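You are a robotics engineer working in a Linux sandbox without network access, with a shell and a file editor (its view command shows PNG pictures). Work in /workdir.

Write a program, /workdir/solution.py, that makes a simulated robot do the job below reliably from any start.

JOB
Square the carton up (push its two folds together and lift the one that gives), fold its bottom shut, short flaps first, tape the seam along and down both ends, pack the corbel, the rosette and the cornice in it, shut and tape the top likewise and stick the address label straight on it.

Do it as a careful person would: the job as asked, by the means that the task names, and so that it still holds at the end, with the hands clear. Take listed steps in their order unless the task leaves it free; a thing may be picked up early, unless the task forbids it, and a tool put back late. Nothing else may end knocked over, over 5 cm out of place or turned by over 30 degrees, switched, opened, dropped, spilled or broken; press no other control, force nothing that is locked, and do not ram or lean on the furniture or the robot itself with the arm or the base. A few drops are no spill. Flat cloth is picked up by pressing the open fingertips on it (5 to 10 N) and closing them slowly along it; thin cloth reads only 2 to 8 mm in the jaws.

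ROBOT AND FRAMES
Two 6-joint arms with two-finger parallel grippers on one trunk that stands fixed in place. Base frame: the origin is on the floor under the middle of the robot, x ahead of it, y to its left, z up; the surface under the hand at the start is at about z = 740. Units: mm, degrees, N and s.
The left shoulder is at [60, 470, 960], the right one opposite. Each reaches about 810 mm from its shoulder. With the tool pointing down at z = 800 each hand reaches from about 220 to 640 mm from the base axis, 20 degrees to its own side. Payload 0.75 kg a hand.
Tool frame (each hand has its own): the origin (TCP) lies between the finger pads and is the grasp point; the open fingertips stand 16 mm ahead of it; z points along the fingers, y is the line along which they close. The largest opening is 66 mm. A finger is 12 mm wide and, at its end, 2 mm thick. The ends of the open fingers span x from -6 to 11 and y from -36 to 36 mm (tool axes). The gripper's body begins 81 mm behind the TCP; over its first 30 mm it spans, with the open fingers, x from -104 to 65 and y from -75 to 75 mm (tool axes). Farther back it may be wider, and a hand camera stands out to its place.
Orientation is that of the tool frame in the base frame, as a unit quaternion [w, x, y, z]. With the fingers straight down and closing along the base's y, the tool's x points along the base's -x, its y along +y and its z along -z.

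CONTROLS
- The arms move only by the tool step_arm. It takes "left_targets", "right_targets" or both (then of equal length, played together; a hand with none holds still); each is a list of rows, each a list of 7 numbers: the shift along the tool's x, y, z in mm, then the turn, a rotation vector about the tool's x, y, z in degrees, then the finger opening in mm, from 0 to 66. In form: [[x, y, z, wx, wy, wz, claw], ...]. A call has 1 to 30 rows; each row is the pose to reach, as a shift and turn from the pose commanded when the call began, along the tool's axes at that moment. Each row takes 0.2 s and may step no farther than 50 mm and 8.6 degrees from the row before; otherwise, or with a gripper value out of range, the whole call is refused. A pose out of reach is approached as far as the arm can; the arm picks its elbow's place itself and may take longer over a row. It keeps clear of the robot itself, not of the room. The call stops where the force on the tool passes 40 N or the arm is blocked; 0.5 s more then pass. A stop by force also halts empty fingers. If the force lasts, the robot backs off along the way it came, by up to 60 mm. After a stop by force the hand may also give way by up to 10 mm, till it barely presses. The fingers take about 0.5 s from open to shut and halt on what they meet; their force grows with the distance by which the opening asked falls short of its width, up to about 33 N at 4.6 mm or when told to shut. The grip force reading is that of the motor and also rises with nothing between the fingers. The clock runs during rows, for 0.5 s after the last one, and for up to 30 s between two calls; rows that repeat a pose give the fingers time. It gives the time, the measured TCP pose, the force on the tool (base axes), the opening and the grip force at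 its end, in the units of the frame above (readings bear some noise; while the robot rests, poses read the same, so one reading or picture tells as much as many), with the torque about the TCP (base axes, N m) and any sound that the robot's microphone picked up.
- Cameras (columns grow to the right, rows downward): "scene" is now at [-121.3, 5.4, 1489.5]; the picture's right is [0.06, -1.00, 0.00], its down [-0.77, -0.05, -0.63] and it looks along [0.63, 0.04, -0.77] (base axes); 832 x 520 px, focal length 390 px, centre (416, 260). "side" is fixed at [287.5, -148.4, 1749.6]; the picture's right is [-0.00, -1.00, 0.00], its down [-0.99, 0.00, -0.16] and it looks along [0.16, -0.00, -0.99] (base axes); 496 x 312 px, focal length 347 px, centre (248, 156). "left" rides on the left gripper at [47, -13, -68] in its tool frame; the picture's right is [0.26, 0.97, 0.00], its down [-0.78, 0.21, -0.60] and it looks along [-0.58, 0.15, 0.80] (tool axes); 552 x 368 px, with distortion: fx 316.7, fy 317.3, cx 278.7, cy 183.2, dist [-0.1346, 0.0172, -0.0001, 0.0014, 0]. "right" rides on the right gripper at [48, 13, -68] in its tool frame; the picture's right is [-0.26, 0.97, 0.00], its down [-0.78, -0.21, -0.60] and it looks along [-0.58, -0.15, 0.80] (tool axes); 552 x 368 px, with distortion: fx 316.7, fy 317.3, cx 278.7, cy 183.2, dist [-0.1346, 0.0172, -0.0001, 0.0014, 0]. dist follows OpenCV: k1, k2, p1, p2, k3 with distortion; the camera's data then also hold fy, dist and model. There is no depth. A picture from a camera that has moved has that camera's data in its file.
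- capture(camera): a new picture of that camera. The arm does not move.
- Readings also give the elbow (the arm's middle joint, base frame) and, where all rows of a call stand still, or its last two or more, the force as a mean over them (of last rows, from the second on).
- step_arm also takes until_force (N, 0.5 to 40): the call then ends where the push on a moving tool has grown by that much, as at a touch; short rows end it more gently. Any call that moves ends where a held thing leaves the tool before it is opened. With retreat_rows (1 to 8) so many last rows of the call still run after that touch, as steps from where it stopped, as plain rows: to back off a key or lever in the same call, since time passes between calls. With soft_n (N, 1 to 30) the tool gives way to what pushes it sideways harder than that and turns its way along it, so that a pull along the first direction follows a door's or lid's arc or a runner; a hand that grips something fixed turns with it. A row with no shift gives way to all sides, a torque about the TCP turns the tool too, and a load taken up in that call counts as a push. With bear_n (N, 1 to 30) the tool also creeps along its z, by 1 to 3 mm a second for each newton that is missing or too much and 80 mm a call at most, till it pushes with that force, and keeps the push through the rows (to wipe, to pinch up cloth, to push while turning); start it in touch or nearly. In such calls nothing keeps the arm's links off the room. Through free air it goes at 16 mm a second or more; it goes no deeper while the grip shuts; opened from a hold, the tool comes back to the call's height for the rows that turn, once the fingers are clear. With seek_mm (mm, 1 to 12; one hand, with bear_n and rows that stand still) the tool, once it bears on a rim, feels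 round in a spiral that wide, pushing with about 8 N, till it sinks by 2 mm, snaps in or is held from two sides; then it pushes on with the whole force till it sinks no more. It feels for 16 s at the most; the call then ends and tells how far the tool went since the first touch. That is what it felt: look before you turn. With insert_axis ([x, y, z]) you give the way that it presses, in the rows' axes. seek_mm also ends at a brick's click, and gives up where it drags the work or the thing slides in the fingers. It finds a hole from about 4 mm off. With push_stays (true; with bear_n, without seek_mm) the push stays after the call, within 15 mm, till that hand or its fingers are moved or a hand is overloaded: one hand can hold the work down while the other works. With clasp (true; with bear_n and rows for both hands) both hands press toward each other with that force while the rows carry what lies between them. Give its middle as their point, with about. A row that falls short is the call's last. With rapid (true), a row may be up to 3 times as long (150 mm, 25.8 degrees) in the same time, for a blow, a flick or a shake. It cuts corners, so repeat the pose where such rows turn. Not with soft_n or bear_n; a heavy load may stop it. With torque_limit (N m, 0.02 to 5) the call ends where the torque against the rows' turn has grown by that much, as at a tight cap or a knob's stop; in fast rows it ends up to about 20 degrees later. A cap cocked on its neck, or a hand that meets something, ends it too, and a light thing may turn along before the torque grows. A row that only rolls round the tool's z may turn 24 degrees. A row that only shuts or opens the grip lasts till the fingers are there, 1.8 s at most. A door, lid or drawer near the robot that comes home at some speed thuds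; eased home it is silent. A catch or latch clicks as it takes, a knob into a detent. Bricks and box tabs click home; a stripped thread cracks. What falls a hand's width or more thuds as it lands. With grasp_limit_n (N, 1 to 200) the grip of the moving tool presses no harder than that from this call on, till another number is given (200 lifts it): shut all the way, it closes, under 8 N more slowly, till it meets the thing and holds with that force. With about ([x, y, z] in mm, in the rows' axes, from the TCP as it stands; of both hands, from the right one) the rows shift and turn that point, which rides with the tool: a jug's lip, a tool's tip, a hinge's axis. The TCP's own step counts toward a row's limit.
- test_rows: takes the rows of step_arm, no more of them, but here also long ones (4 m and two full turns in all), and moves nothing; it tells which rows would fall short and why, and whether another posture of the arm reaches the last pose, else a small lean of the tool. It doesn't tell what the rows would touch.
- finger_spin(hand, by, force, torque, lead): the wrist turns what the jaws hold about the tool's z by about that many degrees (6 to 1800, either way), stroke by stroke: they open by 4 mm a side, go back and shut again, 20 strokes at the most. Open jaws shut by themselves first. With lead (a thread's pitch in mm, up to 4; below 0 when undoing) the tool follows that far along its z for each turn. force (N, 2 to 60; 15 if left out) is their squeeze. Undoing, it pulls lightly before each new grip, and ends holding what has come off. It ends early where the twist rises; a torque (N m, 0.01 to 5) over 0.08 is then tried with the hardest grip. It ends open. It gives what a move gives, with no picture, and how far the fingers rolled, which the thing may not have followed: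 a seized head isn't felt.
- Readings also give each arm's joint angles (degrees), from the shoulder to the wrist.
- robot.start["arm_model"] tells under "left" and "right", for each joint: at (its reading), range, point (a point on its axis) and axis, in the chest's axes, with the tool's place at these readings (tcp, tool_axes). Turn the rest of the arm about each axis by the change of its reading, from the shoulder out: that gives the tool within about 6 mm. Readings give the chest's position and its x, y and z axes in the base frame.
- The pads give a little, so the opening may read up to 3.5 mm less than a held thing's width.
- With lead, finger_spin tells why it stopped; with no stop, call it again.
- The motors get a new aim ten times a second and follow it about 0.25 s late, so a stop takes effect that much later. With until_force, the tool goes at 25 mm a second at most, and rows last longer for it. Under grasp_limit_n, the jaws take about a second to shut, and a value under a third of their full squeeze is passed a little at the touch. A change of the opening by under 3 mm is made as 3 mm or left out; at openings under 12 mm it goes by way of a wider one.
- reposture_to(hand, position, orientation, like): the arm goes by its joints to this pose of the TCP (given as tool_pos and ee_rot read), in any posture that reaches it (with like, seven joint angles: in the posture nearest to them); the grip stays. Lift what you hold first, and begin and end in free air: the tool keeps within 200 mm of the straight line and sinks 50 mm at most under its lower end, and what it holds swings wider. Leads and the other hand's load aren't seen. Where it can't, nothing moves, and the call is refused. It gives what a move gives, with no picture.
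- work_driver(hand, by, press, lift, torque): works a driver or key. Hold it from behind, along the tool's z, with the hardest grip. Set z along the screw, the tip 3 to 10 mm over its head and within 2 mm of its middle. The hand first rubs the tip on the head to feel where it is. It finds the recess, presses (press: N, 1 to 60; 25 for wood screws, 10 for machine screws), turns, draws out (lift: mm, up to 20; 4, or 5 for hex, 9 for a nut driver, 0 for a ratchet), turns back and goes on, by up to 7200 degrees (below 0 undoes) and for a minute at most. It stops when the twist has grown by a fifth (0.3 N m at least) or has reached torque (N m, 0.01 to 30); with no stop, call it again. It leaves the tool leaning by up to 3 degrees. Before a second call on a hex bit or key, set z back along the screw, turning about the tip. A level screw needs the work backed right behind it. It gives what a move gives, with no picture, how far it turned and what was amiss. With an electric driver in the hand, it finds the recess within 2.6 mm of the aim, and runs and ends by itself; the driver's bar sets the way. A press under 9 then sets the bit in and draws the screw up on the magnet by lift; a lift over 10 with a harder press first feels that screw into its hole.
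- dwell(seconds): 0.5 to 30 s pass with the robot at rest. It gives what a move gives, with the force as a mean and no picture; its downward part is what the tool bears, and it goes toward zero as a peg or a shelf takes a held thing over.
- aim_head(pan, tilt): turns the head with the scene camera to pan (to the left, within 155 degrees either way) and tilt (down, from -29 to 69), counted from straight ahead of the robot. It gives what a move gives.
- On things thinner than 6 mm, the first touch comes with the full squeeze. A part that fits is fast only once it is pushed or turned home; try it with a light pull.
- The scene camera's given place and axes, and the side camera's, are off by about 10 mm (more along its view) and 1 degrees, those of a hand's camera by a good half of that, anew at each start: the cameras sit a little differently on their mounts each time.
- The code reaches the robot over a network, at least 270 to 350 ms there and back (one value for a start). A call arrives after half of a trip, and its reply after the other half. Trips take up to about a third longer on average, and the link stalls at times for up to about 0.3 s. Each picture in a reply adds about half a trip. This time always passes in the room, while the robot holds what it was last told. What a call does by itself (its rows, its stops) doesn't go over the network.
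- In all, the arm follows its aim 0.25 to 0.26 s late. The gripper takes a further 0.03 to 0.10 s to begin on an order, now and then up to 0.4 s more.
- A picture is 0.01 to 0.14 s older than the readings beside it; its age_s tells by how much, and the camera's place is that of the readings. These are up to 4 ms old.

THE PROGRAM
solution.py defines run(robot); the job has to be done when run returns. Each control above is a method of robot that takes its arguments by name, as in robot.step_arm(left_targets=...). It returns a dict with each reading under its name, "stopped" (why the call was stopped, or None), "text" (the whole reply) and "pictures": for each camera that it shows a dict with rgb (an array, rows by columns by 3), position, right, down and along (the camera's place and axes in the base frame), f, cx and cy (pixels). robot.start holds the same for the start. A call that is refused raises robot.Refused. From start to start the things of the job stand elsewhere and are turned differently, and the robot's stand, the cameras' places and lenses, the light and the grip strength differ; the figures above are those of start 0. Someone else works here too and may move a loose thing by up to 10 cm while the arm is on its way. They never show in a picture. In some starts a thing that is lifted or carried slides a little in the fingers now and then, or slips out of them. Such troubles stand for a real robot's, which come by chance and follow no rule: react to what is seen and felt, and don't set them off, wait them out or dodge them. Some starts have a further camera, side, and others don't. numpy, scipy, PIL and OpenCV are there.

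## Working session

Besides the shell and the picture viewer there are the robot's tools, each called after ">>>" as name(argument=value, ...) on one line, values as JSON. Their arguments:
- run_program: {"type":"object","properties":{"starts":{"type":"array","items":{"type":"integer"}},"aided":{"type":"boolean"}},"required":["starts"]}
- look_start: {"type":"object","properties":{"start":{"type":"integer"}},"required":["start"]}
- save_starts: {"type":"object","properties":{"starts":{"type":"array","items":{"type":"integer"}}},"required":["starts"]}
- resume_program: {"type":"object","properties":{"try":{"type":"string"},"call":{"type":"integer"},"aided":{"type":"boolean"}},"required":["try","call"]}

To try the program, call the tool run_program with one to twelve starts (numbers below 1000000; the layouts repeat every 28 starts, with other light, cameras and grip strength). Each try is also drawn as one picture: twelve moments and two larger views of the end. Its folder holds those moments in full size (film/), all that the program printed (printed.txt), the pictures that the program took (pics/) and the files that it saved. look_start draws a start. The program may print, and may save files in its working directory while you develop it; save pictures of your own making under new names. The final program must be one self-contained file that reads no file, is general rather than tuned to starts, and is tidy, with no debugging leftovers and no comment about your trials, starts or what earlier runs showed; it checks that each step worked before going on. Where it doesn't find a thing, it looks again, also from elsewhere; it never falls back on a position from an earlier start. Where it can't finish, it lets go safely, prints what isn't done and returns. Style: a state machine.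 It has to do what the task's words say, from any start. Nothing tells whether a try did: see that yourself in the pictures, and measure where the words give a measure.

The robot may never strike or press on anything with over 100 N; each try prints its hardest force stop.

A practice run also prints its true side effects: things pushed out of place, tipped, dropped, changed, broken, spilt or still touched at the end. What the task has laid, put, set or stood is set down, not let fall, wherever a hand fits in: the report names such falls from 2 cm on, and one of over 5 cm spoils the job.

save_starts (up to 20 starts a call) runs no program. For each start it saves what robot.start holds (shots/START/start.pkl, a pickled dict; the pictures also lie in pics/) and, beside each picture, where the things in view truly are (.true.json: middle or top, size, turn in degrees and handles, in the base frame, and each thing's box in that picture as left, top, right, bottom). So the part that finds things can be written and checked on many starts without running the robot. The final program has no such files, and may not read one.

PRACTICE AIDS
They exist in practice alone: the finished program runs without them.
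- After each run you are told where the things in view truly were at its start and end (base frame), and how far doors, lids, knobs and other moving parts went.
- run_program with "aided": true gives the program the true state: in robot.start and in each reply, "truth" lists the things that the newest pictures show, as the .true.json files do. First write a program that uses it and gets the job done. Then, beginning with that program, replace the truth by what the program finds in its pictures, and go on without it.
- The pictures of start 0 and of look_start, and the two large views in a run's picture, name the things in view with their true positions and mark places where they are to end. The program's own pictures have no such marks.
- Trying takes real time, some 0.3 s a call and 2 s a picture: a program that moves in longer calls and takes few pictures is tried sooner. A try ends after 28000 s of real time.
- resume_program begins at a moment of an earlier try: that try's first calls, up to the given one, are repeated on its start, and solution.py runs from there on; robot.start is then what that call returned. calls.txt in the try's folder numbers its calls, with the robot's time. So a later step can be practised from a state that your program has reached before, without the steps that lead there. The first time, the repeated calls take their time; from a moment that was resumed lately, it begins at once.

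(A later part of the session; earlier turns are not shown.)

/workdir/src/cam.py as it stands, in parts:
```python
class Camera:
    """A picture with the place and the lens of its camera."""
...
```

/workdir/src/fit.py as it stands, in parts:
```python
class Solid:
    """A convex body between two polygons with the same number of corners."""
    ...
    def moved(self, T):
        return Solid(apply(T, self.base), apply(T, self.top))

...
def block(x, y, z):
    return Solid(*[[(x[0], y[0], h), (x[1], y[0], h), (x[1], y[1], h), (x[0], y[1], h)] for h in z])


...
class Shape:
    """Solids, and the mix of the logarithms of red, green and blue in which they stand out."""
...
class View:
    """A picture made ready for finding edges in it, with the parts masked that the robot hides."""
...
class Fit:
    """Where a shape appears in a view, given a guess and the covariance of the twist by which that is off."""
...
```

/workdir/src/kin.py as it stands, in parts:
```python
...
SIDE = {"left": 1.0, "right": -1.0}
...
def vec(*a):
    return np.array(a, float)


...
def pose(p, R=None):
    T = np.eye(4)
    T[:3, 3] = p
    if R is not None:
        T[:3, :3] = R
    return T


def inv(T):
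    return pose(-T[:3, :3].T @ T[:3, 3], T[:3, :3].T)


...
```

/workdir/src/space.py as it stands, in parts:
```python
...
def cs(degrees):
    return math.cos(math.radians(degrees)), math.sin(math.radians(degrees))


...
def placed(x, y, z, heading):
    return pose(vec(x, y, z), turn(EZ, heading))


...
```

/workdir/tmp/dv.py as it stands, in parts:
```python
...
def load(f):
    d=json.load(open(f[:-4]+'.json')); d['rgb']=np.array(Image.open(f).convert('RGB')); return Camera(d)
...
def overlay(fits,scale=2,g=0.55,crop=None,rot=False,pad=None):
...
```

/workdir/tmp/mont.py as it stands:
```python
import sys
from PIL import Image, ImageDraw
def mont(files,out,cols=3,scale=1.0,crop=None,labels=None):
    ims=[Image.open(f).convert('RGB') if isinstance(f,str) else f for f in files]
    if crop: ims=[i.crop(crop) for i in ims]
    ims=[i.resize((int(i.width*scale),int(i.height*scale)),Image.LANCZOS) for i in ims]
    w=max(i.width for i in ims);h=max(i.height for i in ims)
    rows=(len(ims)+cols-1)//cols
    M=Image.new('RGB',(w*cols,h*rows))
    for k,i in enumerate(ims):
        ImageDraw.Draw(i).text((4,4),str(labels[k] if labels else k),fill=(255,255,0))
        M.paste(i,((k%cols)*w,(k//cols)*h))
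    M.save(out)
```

View /workdir/tmp/m1.png

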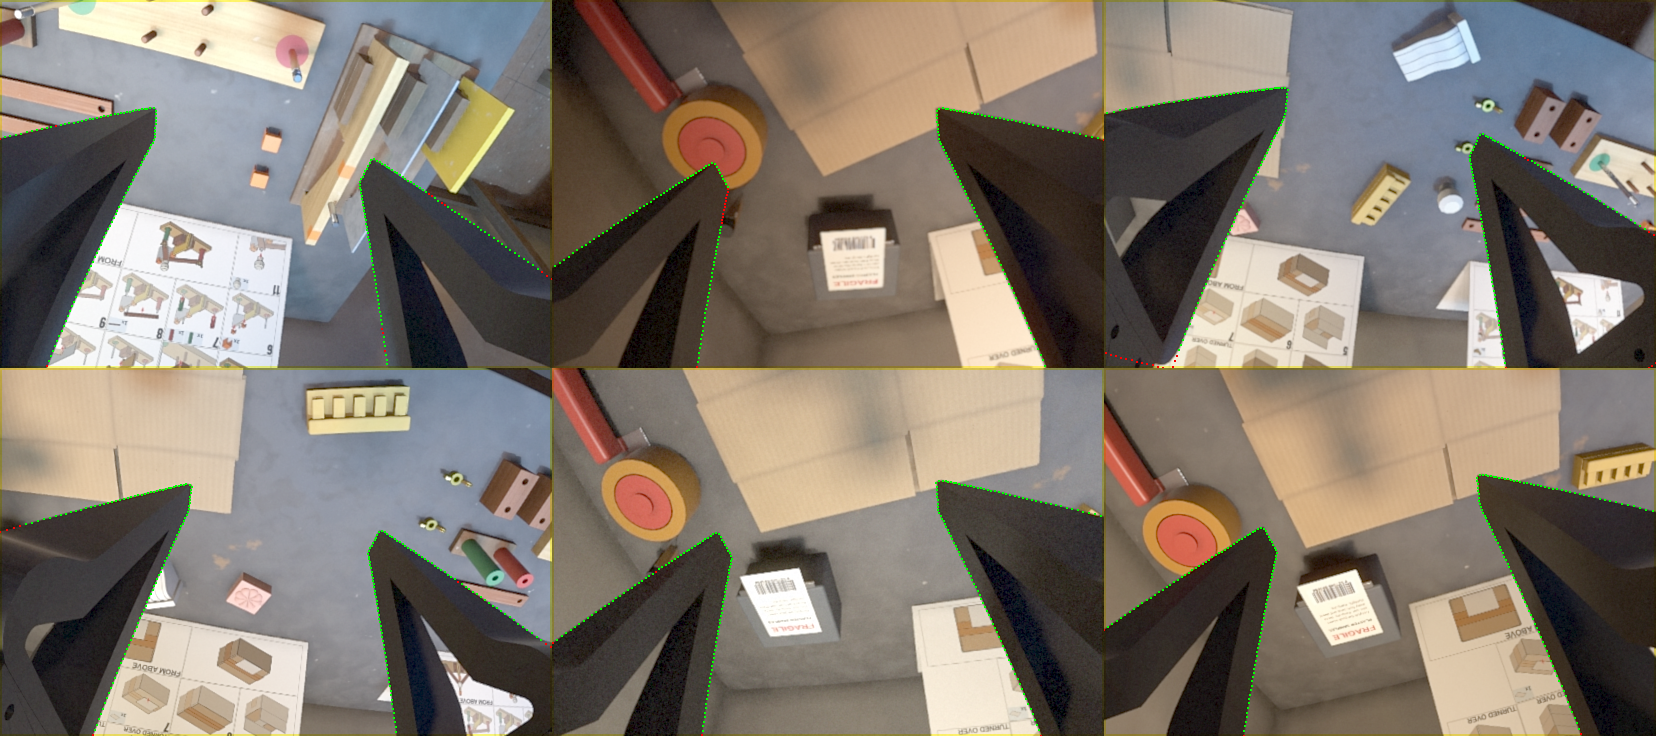

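```bash
cd /workdir
cat > src/shapes.py <<'E'


WARM, PALE, PINK, DARK = (1.0, 0.0, -0.8), (0.5, 0.3, 0.2), (1.2, -0.6, -0.3), (-0.33, -0.34, -0.33)


def finger_solids(opening, grow=0.0, length=70.0):
    def ring(side, d):
        x0, x1 = -1.75 - 0.354 * d - grow, 7.78 + 0.203 * d + grow
        inner, outer = opening / 2 - 1.09 + 0.096 * d - grow, opening / 2 + 0.4 + 0.43 * d + grow
        return [(x, side * y, 16.0 - d) for x, y in ((x0, inner), (x1, inner), (x1, outer), (x0, outer))]
    return [Solid(ring(side, -grow), ring(side, length)) for side in (-1, 1)]


def extruded(profile, y):
    return Solid(*[[(x, side, z) for x, z in profile] for side in y])


CORBEL = Shape([block((-42.5, -36), (-24, 24), (0, 50)),
                extruded([(-36, 0), (-5, 0), (-5, 33), (-18, 43), (-27, 45), (-36, 42)], (-20, 20)),
                extruded([(-5, 0), (12, 0), (12, 24), (-5, 33)], (-20, 20)),
                extruded([(12, 0), (42.5, 0), (42.5, 19), (32, 24), (12, 24)], (-20, 20))], PALE)
CORNICE = Shape([block((-55, 55), (-22, 22), (0, 18)), block((-55, 55), (9, 22), (18, 34))]
                + [block((x - 6, x + 6), (-13, 9), (18, 28)) for x in range(-42, 43, 21)], WARM)
ROSETTE = Shape([block((-26, 26), (-26, 26), (0, 16))], PINK)
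FLAT = Shape([block((-124, 124), (-182, 182), (1, 10))], WARM)
LABEL = Shape([block((-57, 57), (-38, 38), (-0.3, 0))], PALE, 0.0)
ITEMS = {"corbel": CORBEL, "cornice": CORNICE, "rosette": ROSETTE}
E
cat >> tmp/dv.py <<'E'
def mount_of(c,at,op):
    c2=Camera.__new__(Camera); c2.__dict__.update(c.__dict__); c2.T=inv(at)@c.T; G=pose(c2.T[:3,3])
    f=Fit(View(c2),Shape([s.moved(inv(G)) for s in finger_solids(op)],DARK,0),G,np.diag([5,4,6,.4,.4,.4])**2)
    return inv(f.T@inv(G))@c2.T,f
def foot(t): return placed(*t['centre'][:2],t['foot_top_z'][0],t['yaw'])
def flat_true(t): t=t['carton']; return placed(*(vec(*t['centre'][:2])+75*vec(*cs(t['yaw']))),740,t['yaw']+90)
E
cat > tmp/t.py <<'E'
from dv import *
ims=[]
def one(c,at,op,nm,T,sc=1.6):
    M,_=mount_of(c,at,op); c.T=at@M
    v=View(c,[s.moved(at) for s in finger_solids(op,1.5,85)]); f=Fit(v,ITEMS[nm],T,np.diag([10,10,10,3,3,3])**2); print(nm,f.twist,round(f.quality,2))
    ims.append(overlay(f,sc,rot=True,pad=(300,220)))
def ld(n,cam):
    c=load(f'../runs/048_start15/pics/{n}_{cam}.png'); s=SIDE[cam]
    R=np.array([[.26*s,-.78,-.58],[.97,.21*s,.15*s],[0,-.6,.8]]); return c,c.T@inv(pose(vec(47.5,-13*s,-68),Rotation.from_matrix(R).as_matrix()))
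one(*ld(430,'right'),66,'cornice',placed(644,-221,740,-154),2.5)
one(*ld(434,'right'),66,'cornice',placed(644,-221,740,-154),1.2)
one(*ld(457,'left'),66,'rosette',placed(560,111,740,-10),2.5)
one(*ld(462,'left'),66,'rosette',placed(567,107,740,-12),1.6)
c,at=ld(430,'right'); M,_=mount_of(c,at,66)
for n,T in((484,placed(631,-51,740,-94)),(487,placed(636,-46,740,-93))):
    c,at=ld(n,'right'); print(mount_of(c,at,0)[0][:3,3],M[:3,3]); c.T=at@M
    v=View(c,[s.moved(at) for s in finger_solids(0,1.5,85)]); f=Fit(v,CORBEL,T,np.diag([10,10,10,3,3,3])**2); print(f.twist,f.quality); ims.append(overlay(f,2,rot=True,pad=(300,220)))
mont(ims,'m1.png',3,1,labels=['']*6)
E
cd tmp; rm m1.png; python3 t.py
```

```text
cornice [ 3.3 -1.7 -1.6 -2.3 -3.1  0.8] 0.62
cornice [ 9.   1.2 -3.3 -1.4 -0.9  0.5] 0.47
rosette [ 2.2  4.8  0.6  0.9  0.6 -2. ] 0.79
rosette [-0.4  4.9  6.1  1.4  3.8 -1.3] 0.69
[ 49.5  12.  -66.3] [ 47.2  11.8 -61. ]
[18.8  5.2 -7.   1.4 -0.  -0.5] 0.43409340791252493
[ 50.3  12.3 -67.7] [ 47.2  11.8 -61. ]
[ 5.  -2.2 -2.8 -0.6 -0.3  1. ] 0.4965870826203871
```

View /workdir/tmp/m1.png

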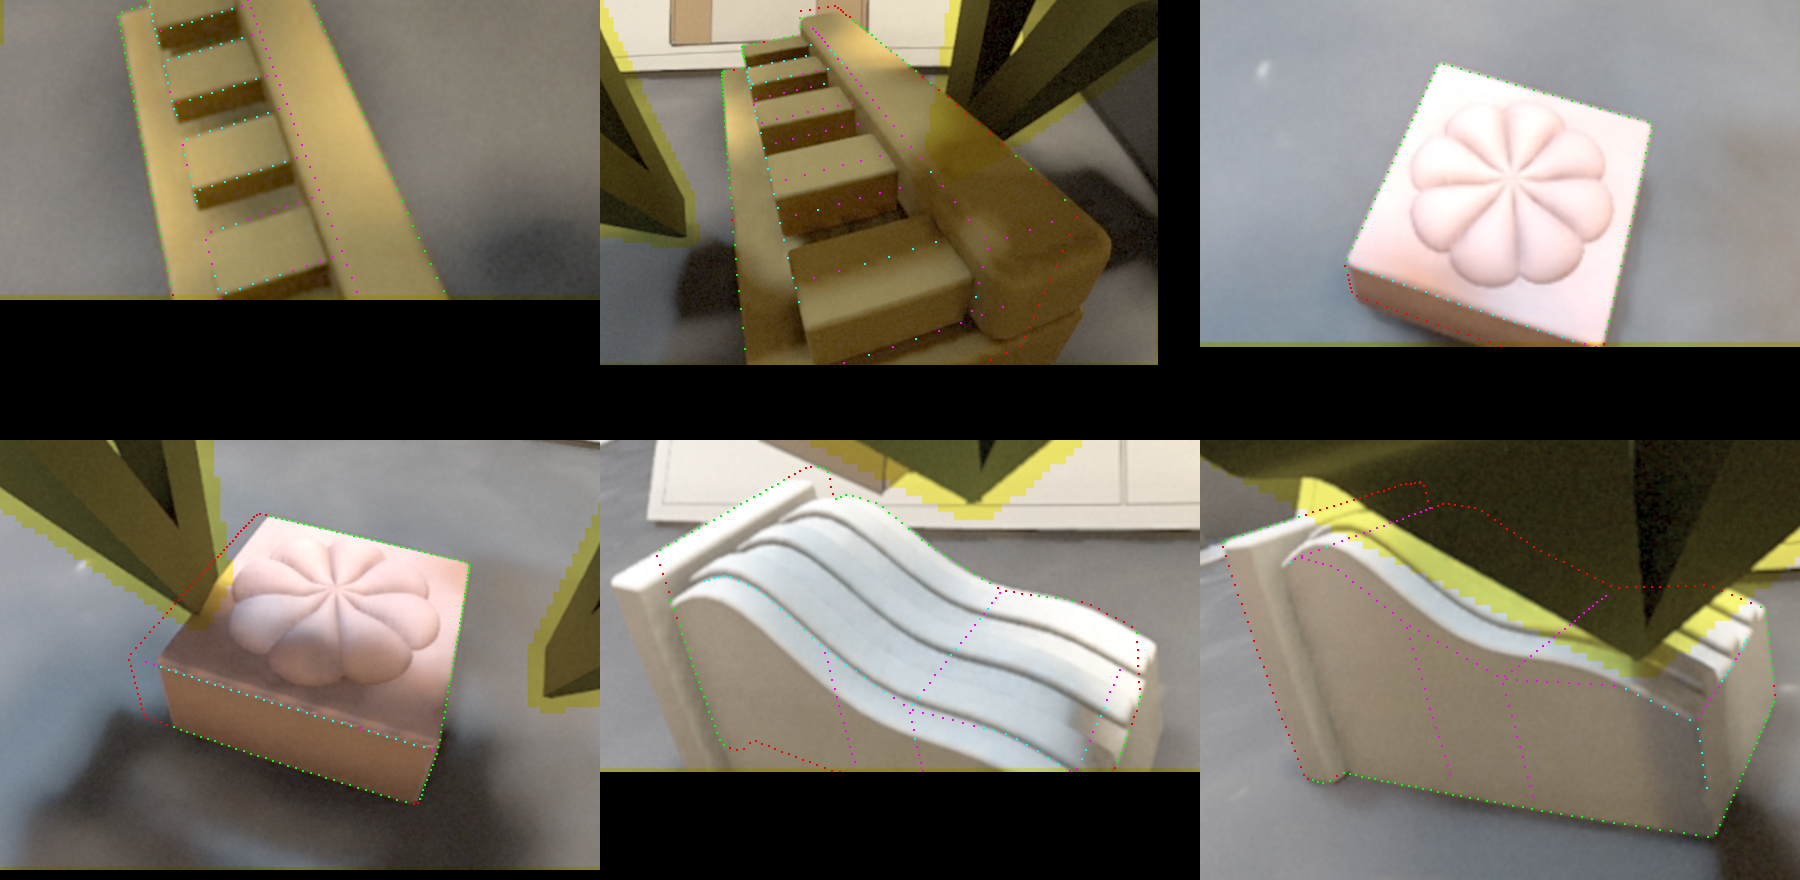

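```bash
cd /workdir && ls && wc -l src/*.py
```

```text
__pycache__
mk.sh
pics
runs
shots
solution.py
src
start0
tmp
v.sh
   36 src/cam.py
  111 src/dev.py
  217 src/fit.py
  146 src/kin.py
  224 src/rig.py
   27 src/shapes.py
  105 src/space.py
  866 total
```

```bash
cd /workdir && cat src/kin.py src/cam.py
```

```text
import math

import cv2
import numpy as np
from scipy.spatial.transform import Rotation

EX, EY, EZ = np.eye(3)
DOWN = np.diag([-1.0, 1.0, -1.0])
SIDE = {"left": 1.0, "right": -1.0}
UPPER, FORE, HAND = math.hypot(300.0, 60.0), 300.0, 199.7
CRANK = math.atan2(60.0, 300.0)
LIMITS = np.array([[-175, 175], [-104, 70], [2, 178], [-175, 175], [-105, 126], [-175, 175]], float)


def vec(*a):
    return np.array(a, float)


def unit(v):
    return np.asarray(v, float) / np.linalg.norm(v)


def turn(axis, degrees):
    return Rotation.from_rotvec(unit(axis) * math.radians(degrees)).as_matrix()


def rotvec(R):
    return np.degrees(Rotation.from_matrix(R).as_rotvec())


def from_rotvec(w):
    return Rotation.from_rotvec(np.radians(w)).as_matrix()


def pose(p, R=None):
    T = np.eye(4)
    T[:3, 3] = p
    if R is not None:
        T[:3, :3] = R
    return T


def inv(T):
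    return pose(-T[:3, :3].T @ T[:3, 3], T[:3, :3].T)


def apply(T, p):
    return np.asarray(p, float) @ T[:3, :3].T + T[:3, 3]


def shifted(T, d):
    return pose(T[:3, 3] + d, T[:3, :3])


def blend(A, B, s):
    w = rotvec(A[:3, :3].T @ B[:3, :3])
    return pose(A[:3, 3] * (1 - s) + B[:3, 3] * s, A[:3, :3] @ from_rotvec(w * s))


def gap(A, B):
    return np.linalg.norm(A[:3, 3] - B[:3, 3]), np.linalg.norm(rotvec(A[:3, :3].T @ B[:3, :3]))


def wrap(a, period=360.0):
    return (a + period / 2) % period - period / 2


def aim(heading=0.0, lean=0.0, roll=0.0):
    """Tool axes: fingers lean from straight down toward the heading, then roll about themselves."""
    return turn(EZ, heading) @ turn(EY, -lean) @ DOWN @ turn(EZ, roll)


def quat(R):
    x, y, z, w = Rotation.from_matrix(R).as_quat()
    return [float(w), float(x), float(y), float(z)]


def from_quat(q):
    return Rotation.from_quat([q[1], q[2], q[3], q[0]]).as_matrix()


def forward(hand, q):
    """The tool's pose, and a point and the axis of each joint."""
    s = SIDE[hand]
    shoulder = vec(60.0, 470.0 * s, 960.0)
    R1 = turn(EZ, -s * q[0])
    a = math.radians(q[1]) + CRANK
    elbow = shoulder + R1 @ vec(math.sin(a), 0, math.cos(a)) * UPPER
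    R3 = R1 @ turn(EY, q[1] + q[2] - 90.0)
    wrist = elbow + R3[:, 0] * FORE
    R4 = R3 @ turn(EX, -s * q[3])
    R5 = R4 @ turn(EY, q[4])
    R6 = R5 @ turn(EX, -s * q[5]) @ turn(EY, 90.0)
    points = np.array([shoulder, shoulder, elbow, wrist, wrist, wrist])
    axes = np.array([-s * EZ, R1[:, 1], R1[:, 1], -s * R3[:, 0], R4[:, 1], -s * R5[:, 0]])
    return pose(wrist + R6[:, 2] * HAND, R6), points, axes


def jacobian(hand, q, point=(0.0, 0.0, 0.0)):
    T, points, axes = forward(hand, q)
    return np.vstack([np.cross(axes, apply(T, point) - points).T / 1000.0, axes.T])


def inverse(hand, T, near=None):
    """Joint angles for a pose, with the wrist nearest to the given ones; None out of reach."""
    s = SIDE[hand]
    w = T[:3, 3] - T[:3, 2] * HAND - vec(60.0, 470.0 * s, 960.0)
    r, d = math.hypot(w[0], w[1]), np.linalg.norm(w)
    if not 30.0 < d < UPPER + FORE - 0.5:
        return None
    q0 = -s * math.degrees(math.atan2(w[1], w[0]))
    q1 = math.degrees(math.atan2(r, w[2]) - math.acos((UPPER ** 2 + d * d - FORE ** 2) / (2 * UPPER * d)) - CRANK)
    q2 = math.degrees(math.acos((d * d - UPPER ** 2 - FORE ** 2) / (2 * UPPER * FORE)) + CRANK)
    M = (turn(EZ, -s * q0) @ turn(EY, q1 + q2 - 90.0)).T @ T[:3, :3] @ turn(EY, -90.0)
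    b = math.degrees(math.acos(np.clip(M[0, 0], -1, 1)))
    a, c = math.degrees(math.atan2(M[1, 0], -M[2, 0])), math.degrees(math.atan2(M[0, 1], M[0, 2]))
    options = [vec(q0, q1, q2, -s * a, b, -s * c), vec(q0, q1, q2, wrap(-s * a + 180), -b, wrap(-s * c + 180))]
    if near is None:
        return min(options, key=lambda q: abs(q[3]) + 0.5 * abs(q[5]))
    for q in options:
        q[[3, 5]] = near[[3, 5]] + wrap(q[[3, 5]] - near[[3, 5]])
    return min(options, key=lambda q: np.abs(q - near).sum())


def posture(hand, T, bend):
    """Joint angles for a pose with the wrist bent down (1) or up (-1)."""
    q = inverse(hand, T)
    if q is not None and q[4] * bend < 0:
        q[3:] = wrap(q[3] + 180), -q[4], wrap(q[5] + 180)
    return q


def margin(q):
    """Degrees by which the joints stay inside their ranges."""
    return -90.0 if q is None else float(min((q - LIMITS[:, 0]).min(), (LIMITS[:, 1] - q).min()))


def follow(hand, path, q):
    """The least margin along a path that begins near the joint angles q, and the angles at its end."""
    least = 180.0
    for T in path:
        last, q = q, inverse(hand, T, q)
        if q is None or (last is not None and np.abs(q - last).max() > 60):
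            return -90.0, last
        least = min(least, margin(q))
    return least, q


class Camera:
    """A picture with the place and the lens of its camera."""

    def __init__(self, shot):
        self.rgb = np.ascontiguousarray(shot["rgb"])
        axes = np.array([shot["right"], shot["down"], shot["along"]], float).T
        self.T = pose(shot["position"], Rotation.from_matrix(axes).as_matrix())
        self.f = vec(shot["f"], shot.get("fy", shot["f"]))
        self.c = vec(shot["cx"], shot["cy"])
        self.dist = np.array(shot.get("dist", np.zeros(5)), float)

    def project(self, points):
        p = apply(inv(self.T), points)
        n = p[..., :2] / np.maximum(p[..., 2:], 1e-3)
        k1, k2, p1, p2, k3 = self.dist
        x, y = n[..., 0], n[..., 1]
        r2 = np.minimum(x * x + y * y, 3.0)
        radial = 1 + r2 * (k1 + r2 * (k2 + r2 * k3))
        u = x * radial + 2 * p1 * x * y + p2 * (r2 + 2 * x * x)
        v = y * radial + p1 * (r2 + 2 * y * y) + 2 * p2 * x * y
        return np.stack([u, v], -1) * self.f + self.c - 0.5

    def rays(self, pixels):
        K = np.array([[self.f[0], 0, self.c[0]], [0, self.f[1], self.c[1]], [0, 0, 1]])
        n = cv2.undistortPoints(np.asarray(pixels, float).reshape(-1, 1, 2) + 0.5, K, self.dist)[:, 0]
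        return np.c_[n, np.ones(len(n))] @ self.T[:3, :3].T

    def on_level(self, pixels, z):
        d = self.rays(pixels)
        return self.T[:3, 3] + d * ((z - self.T[2, 3]) / d[:, 2])[:, None]

    def sample(self, points, image=None):
        uv = self.project(points).astype(np.float32)
        return cv2.remap(self.rgb if image is None else image, uv[..., 0], uv[..., 1], cv2.INTER_LINEAR)
```

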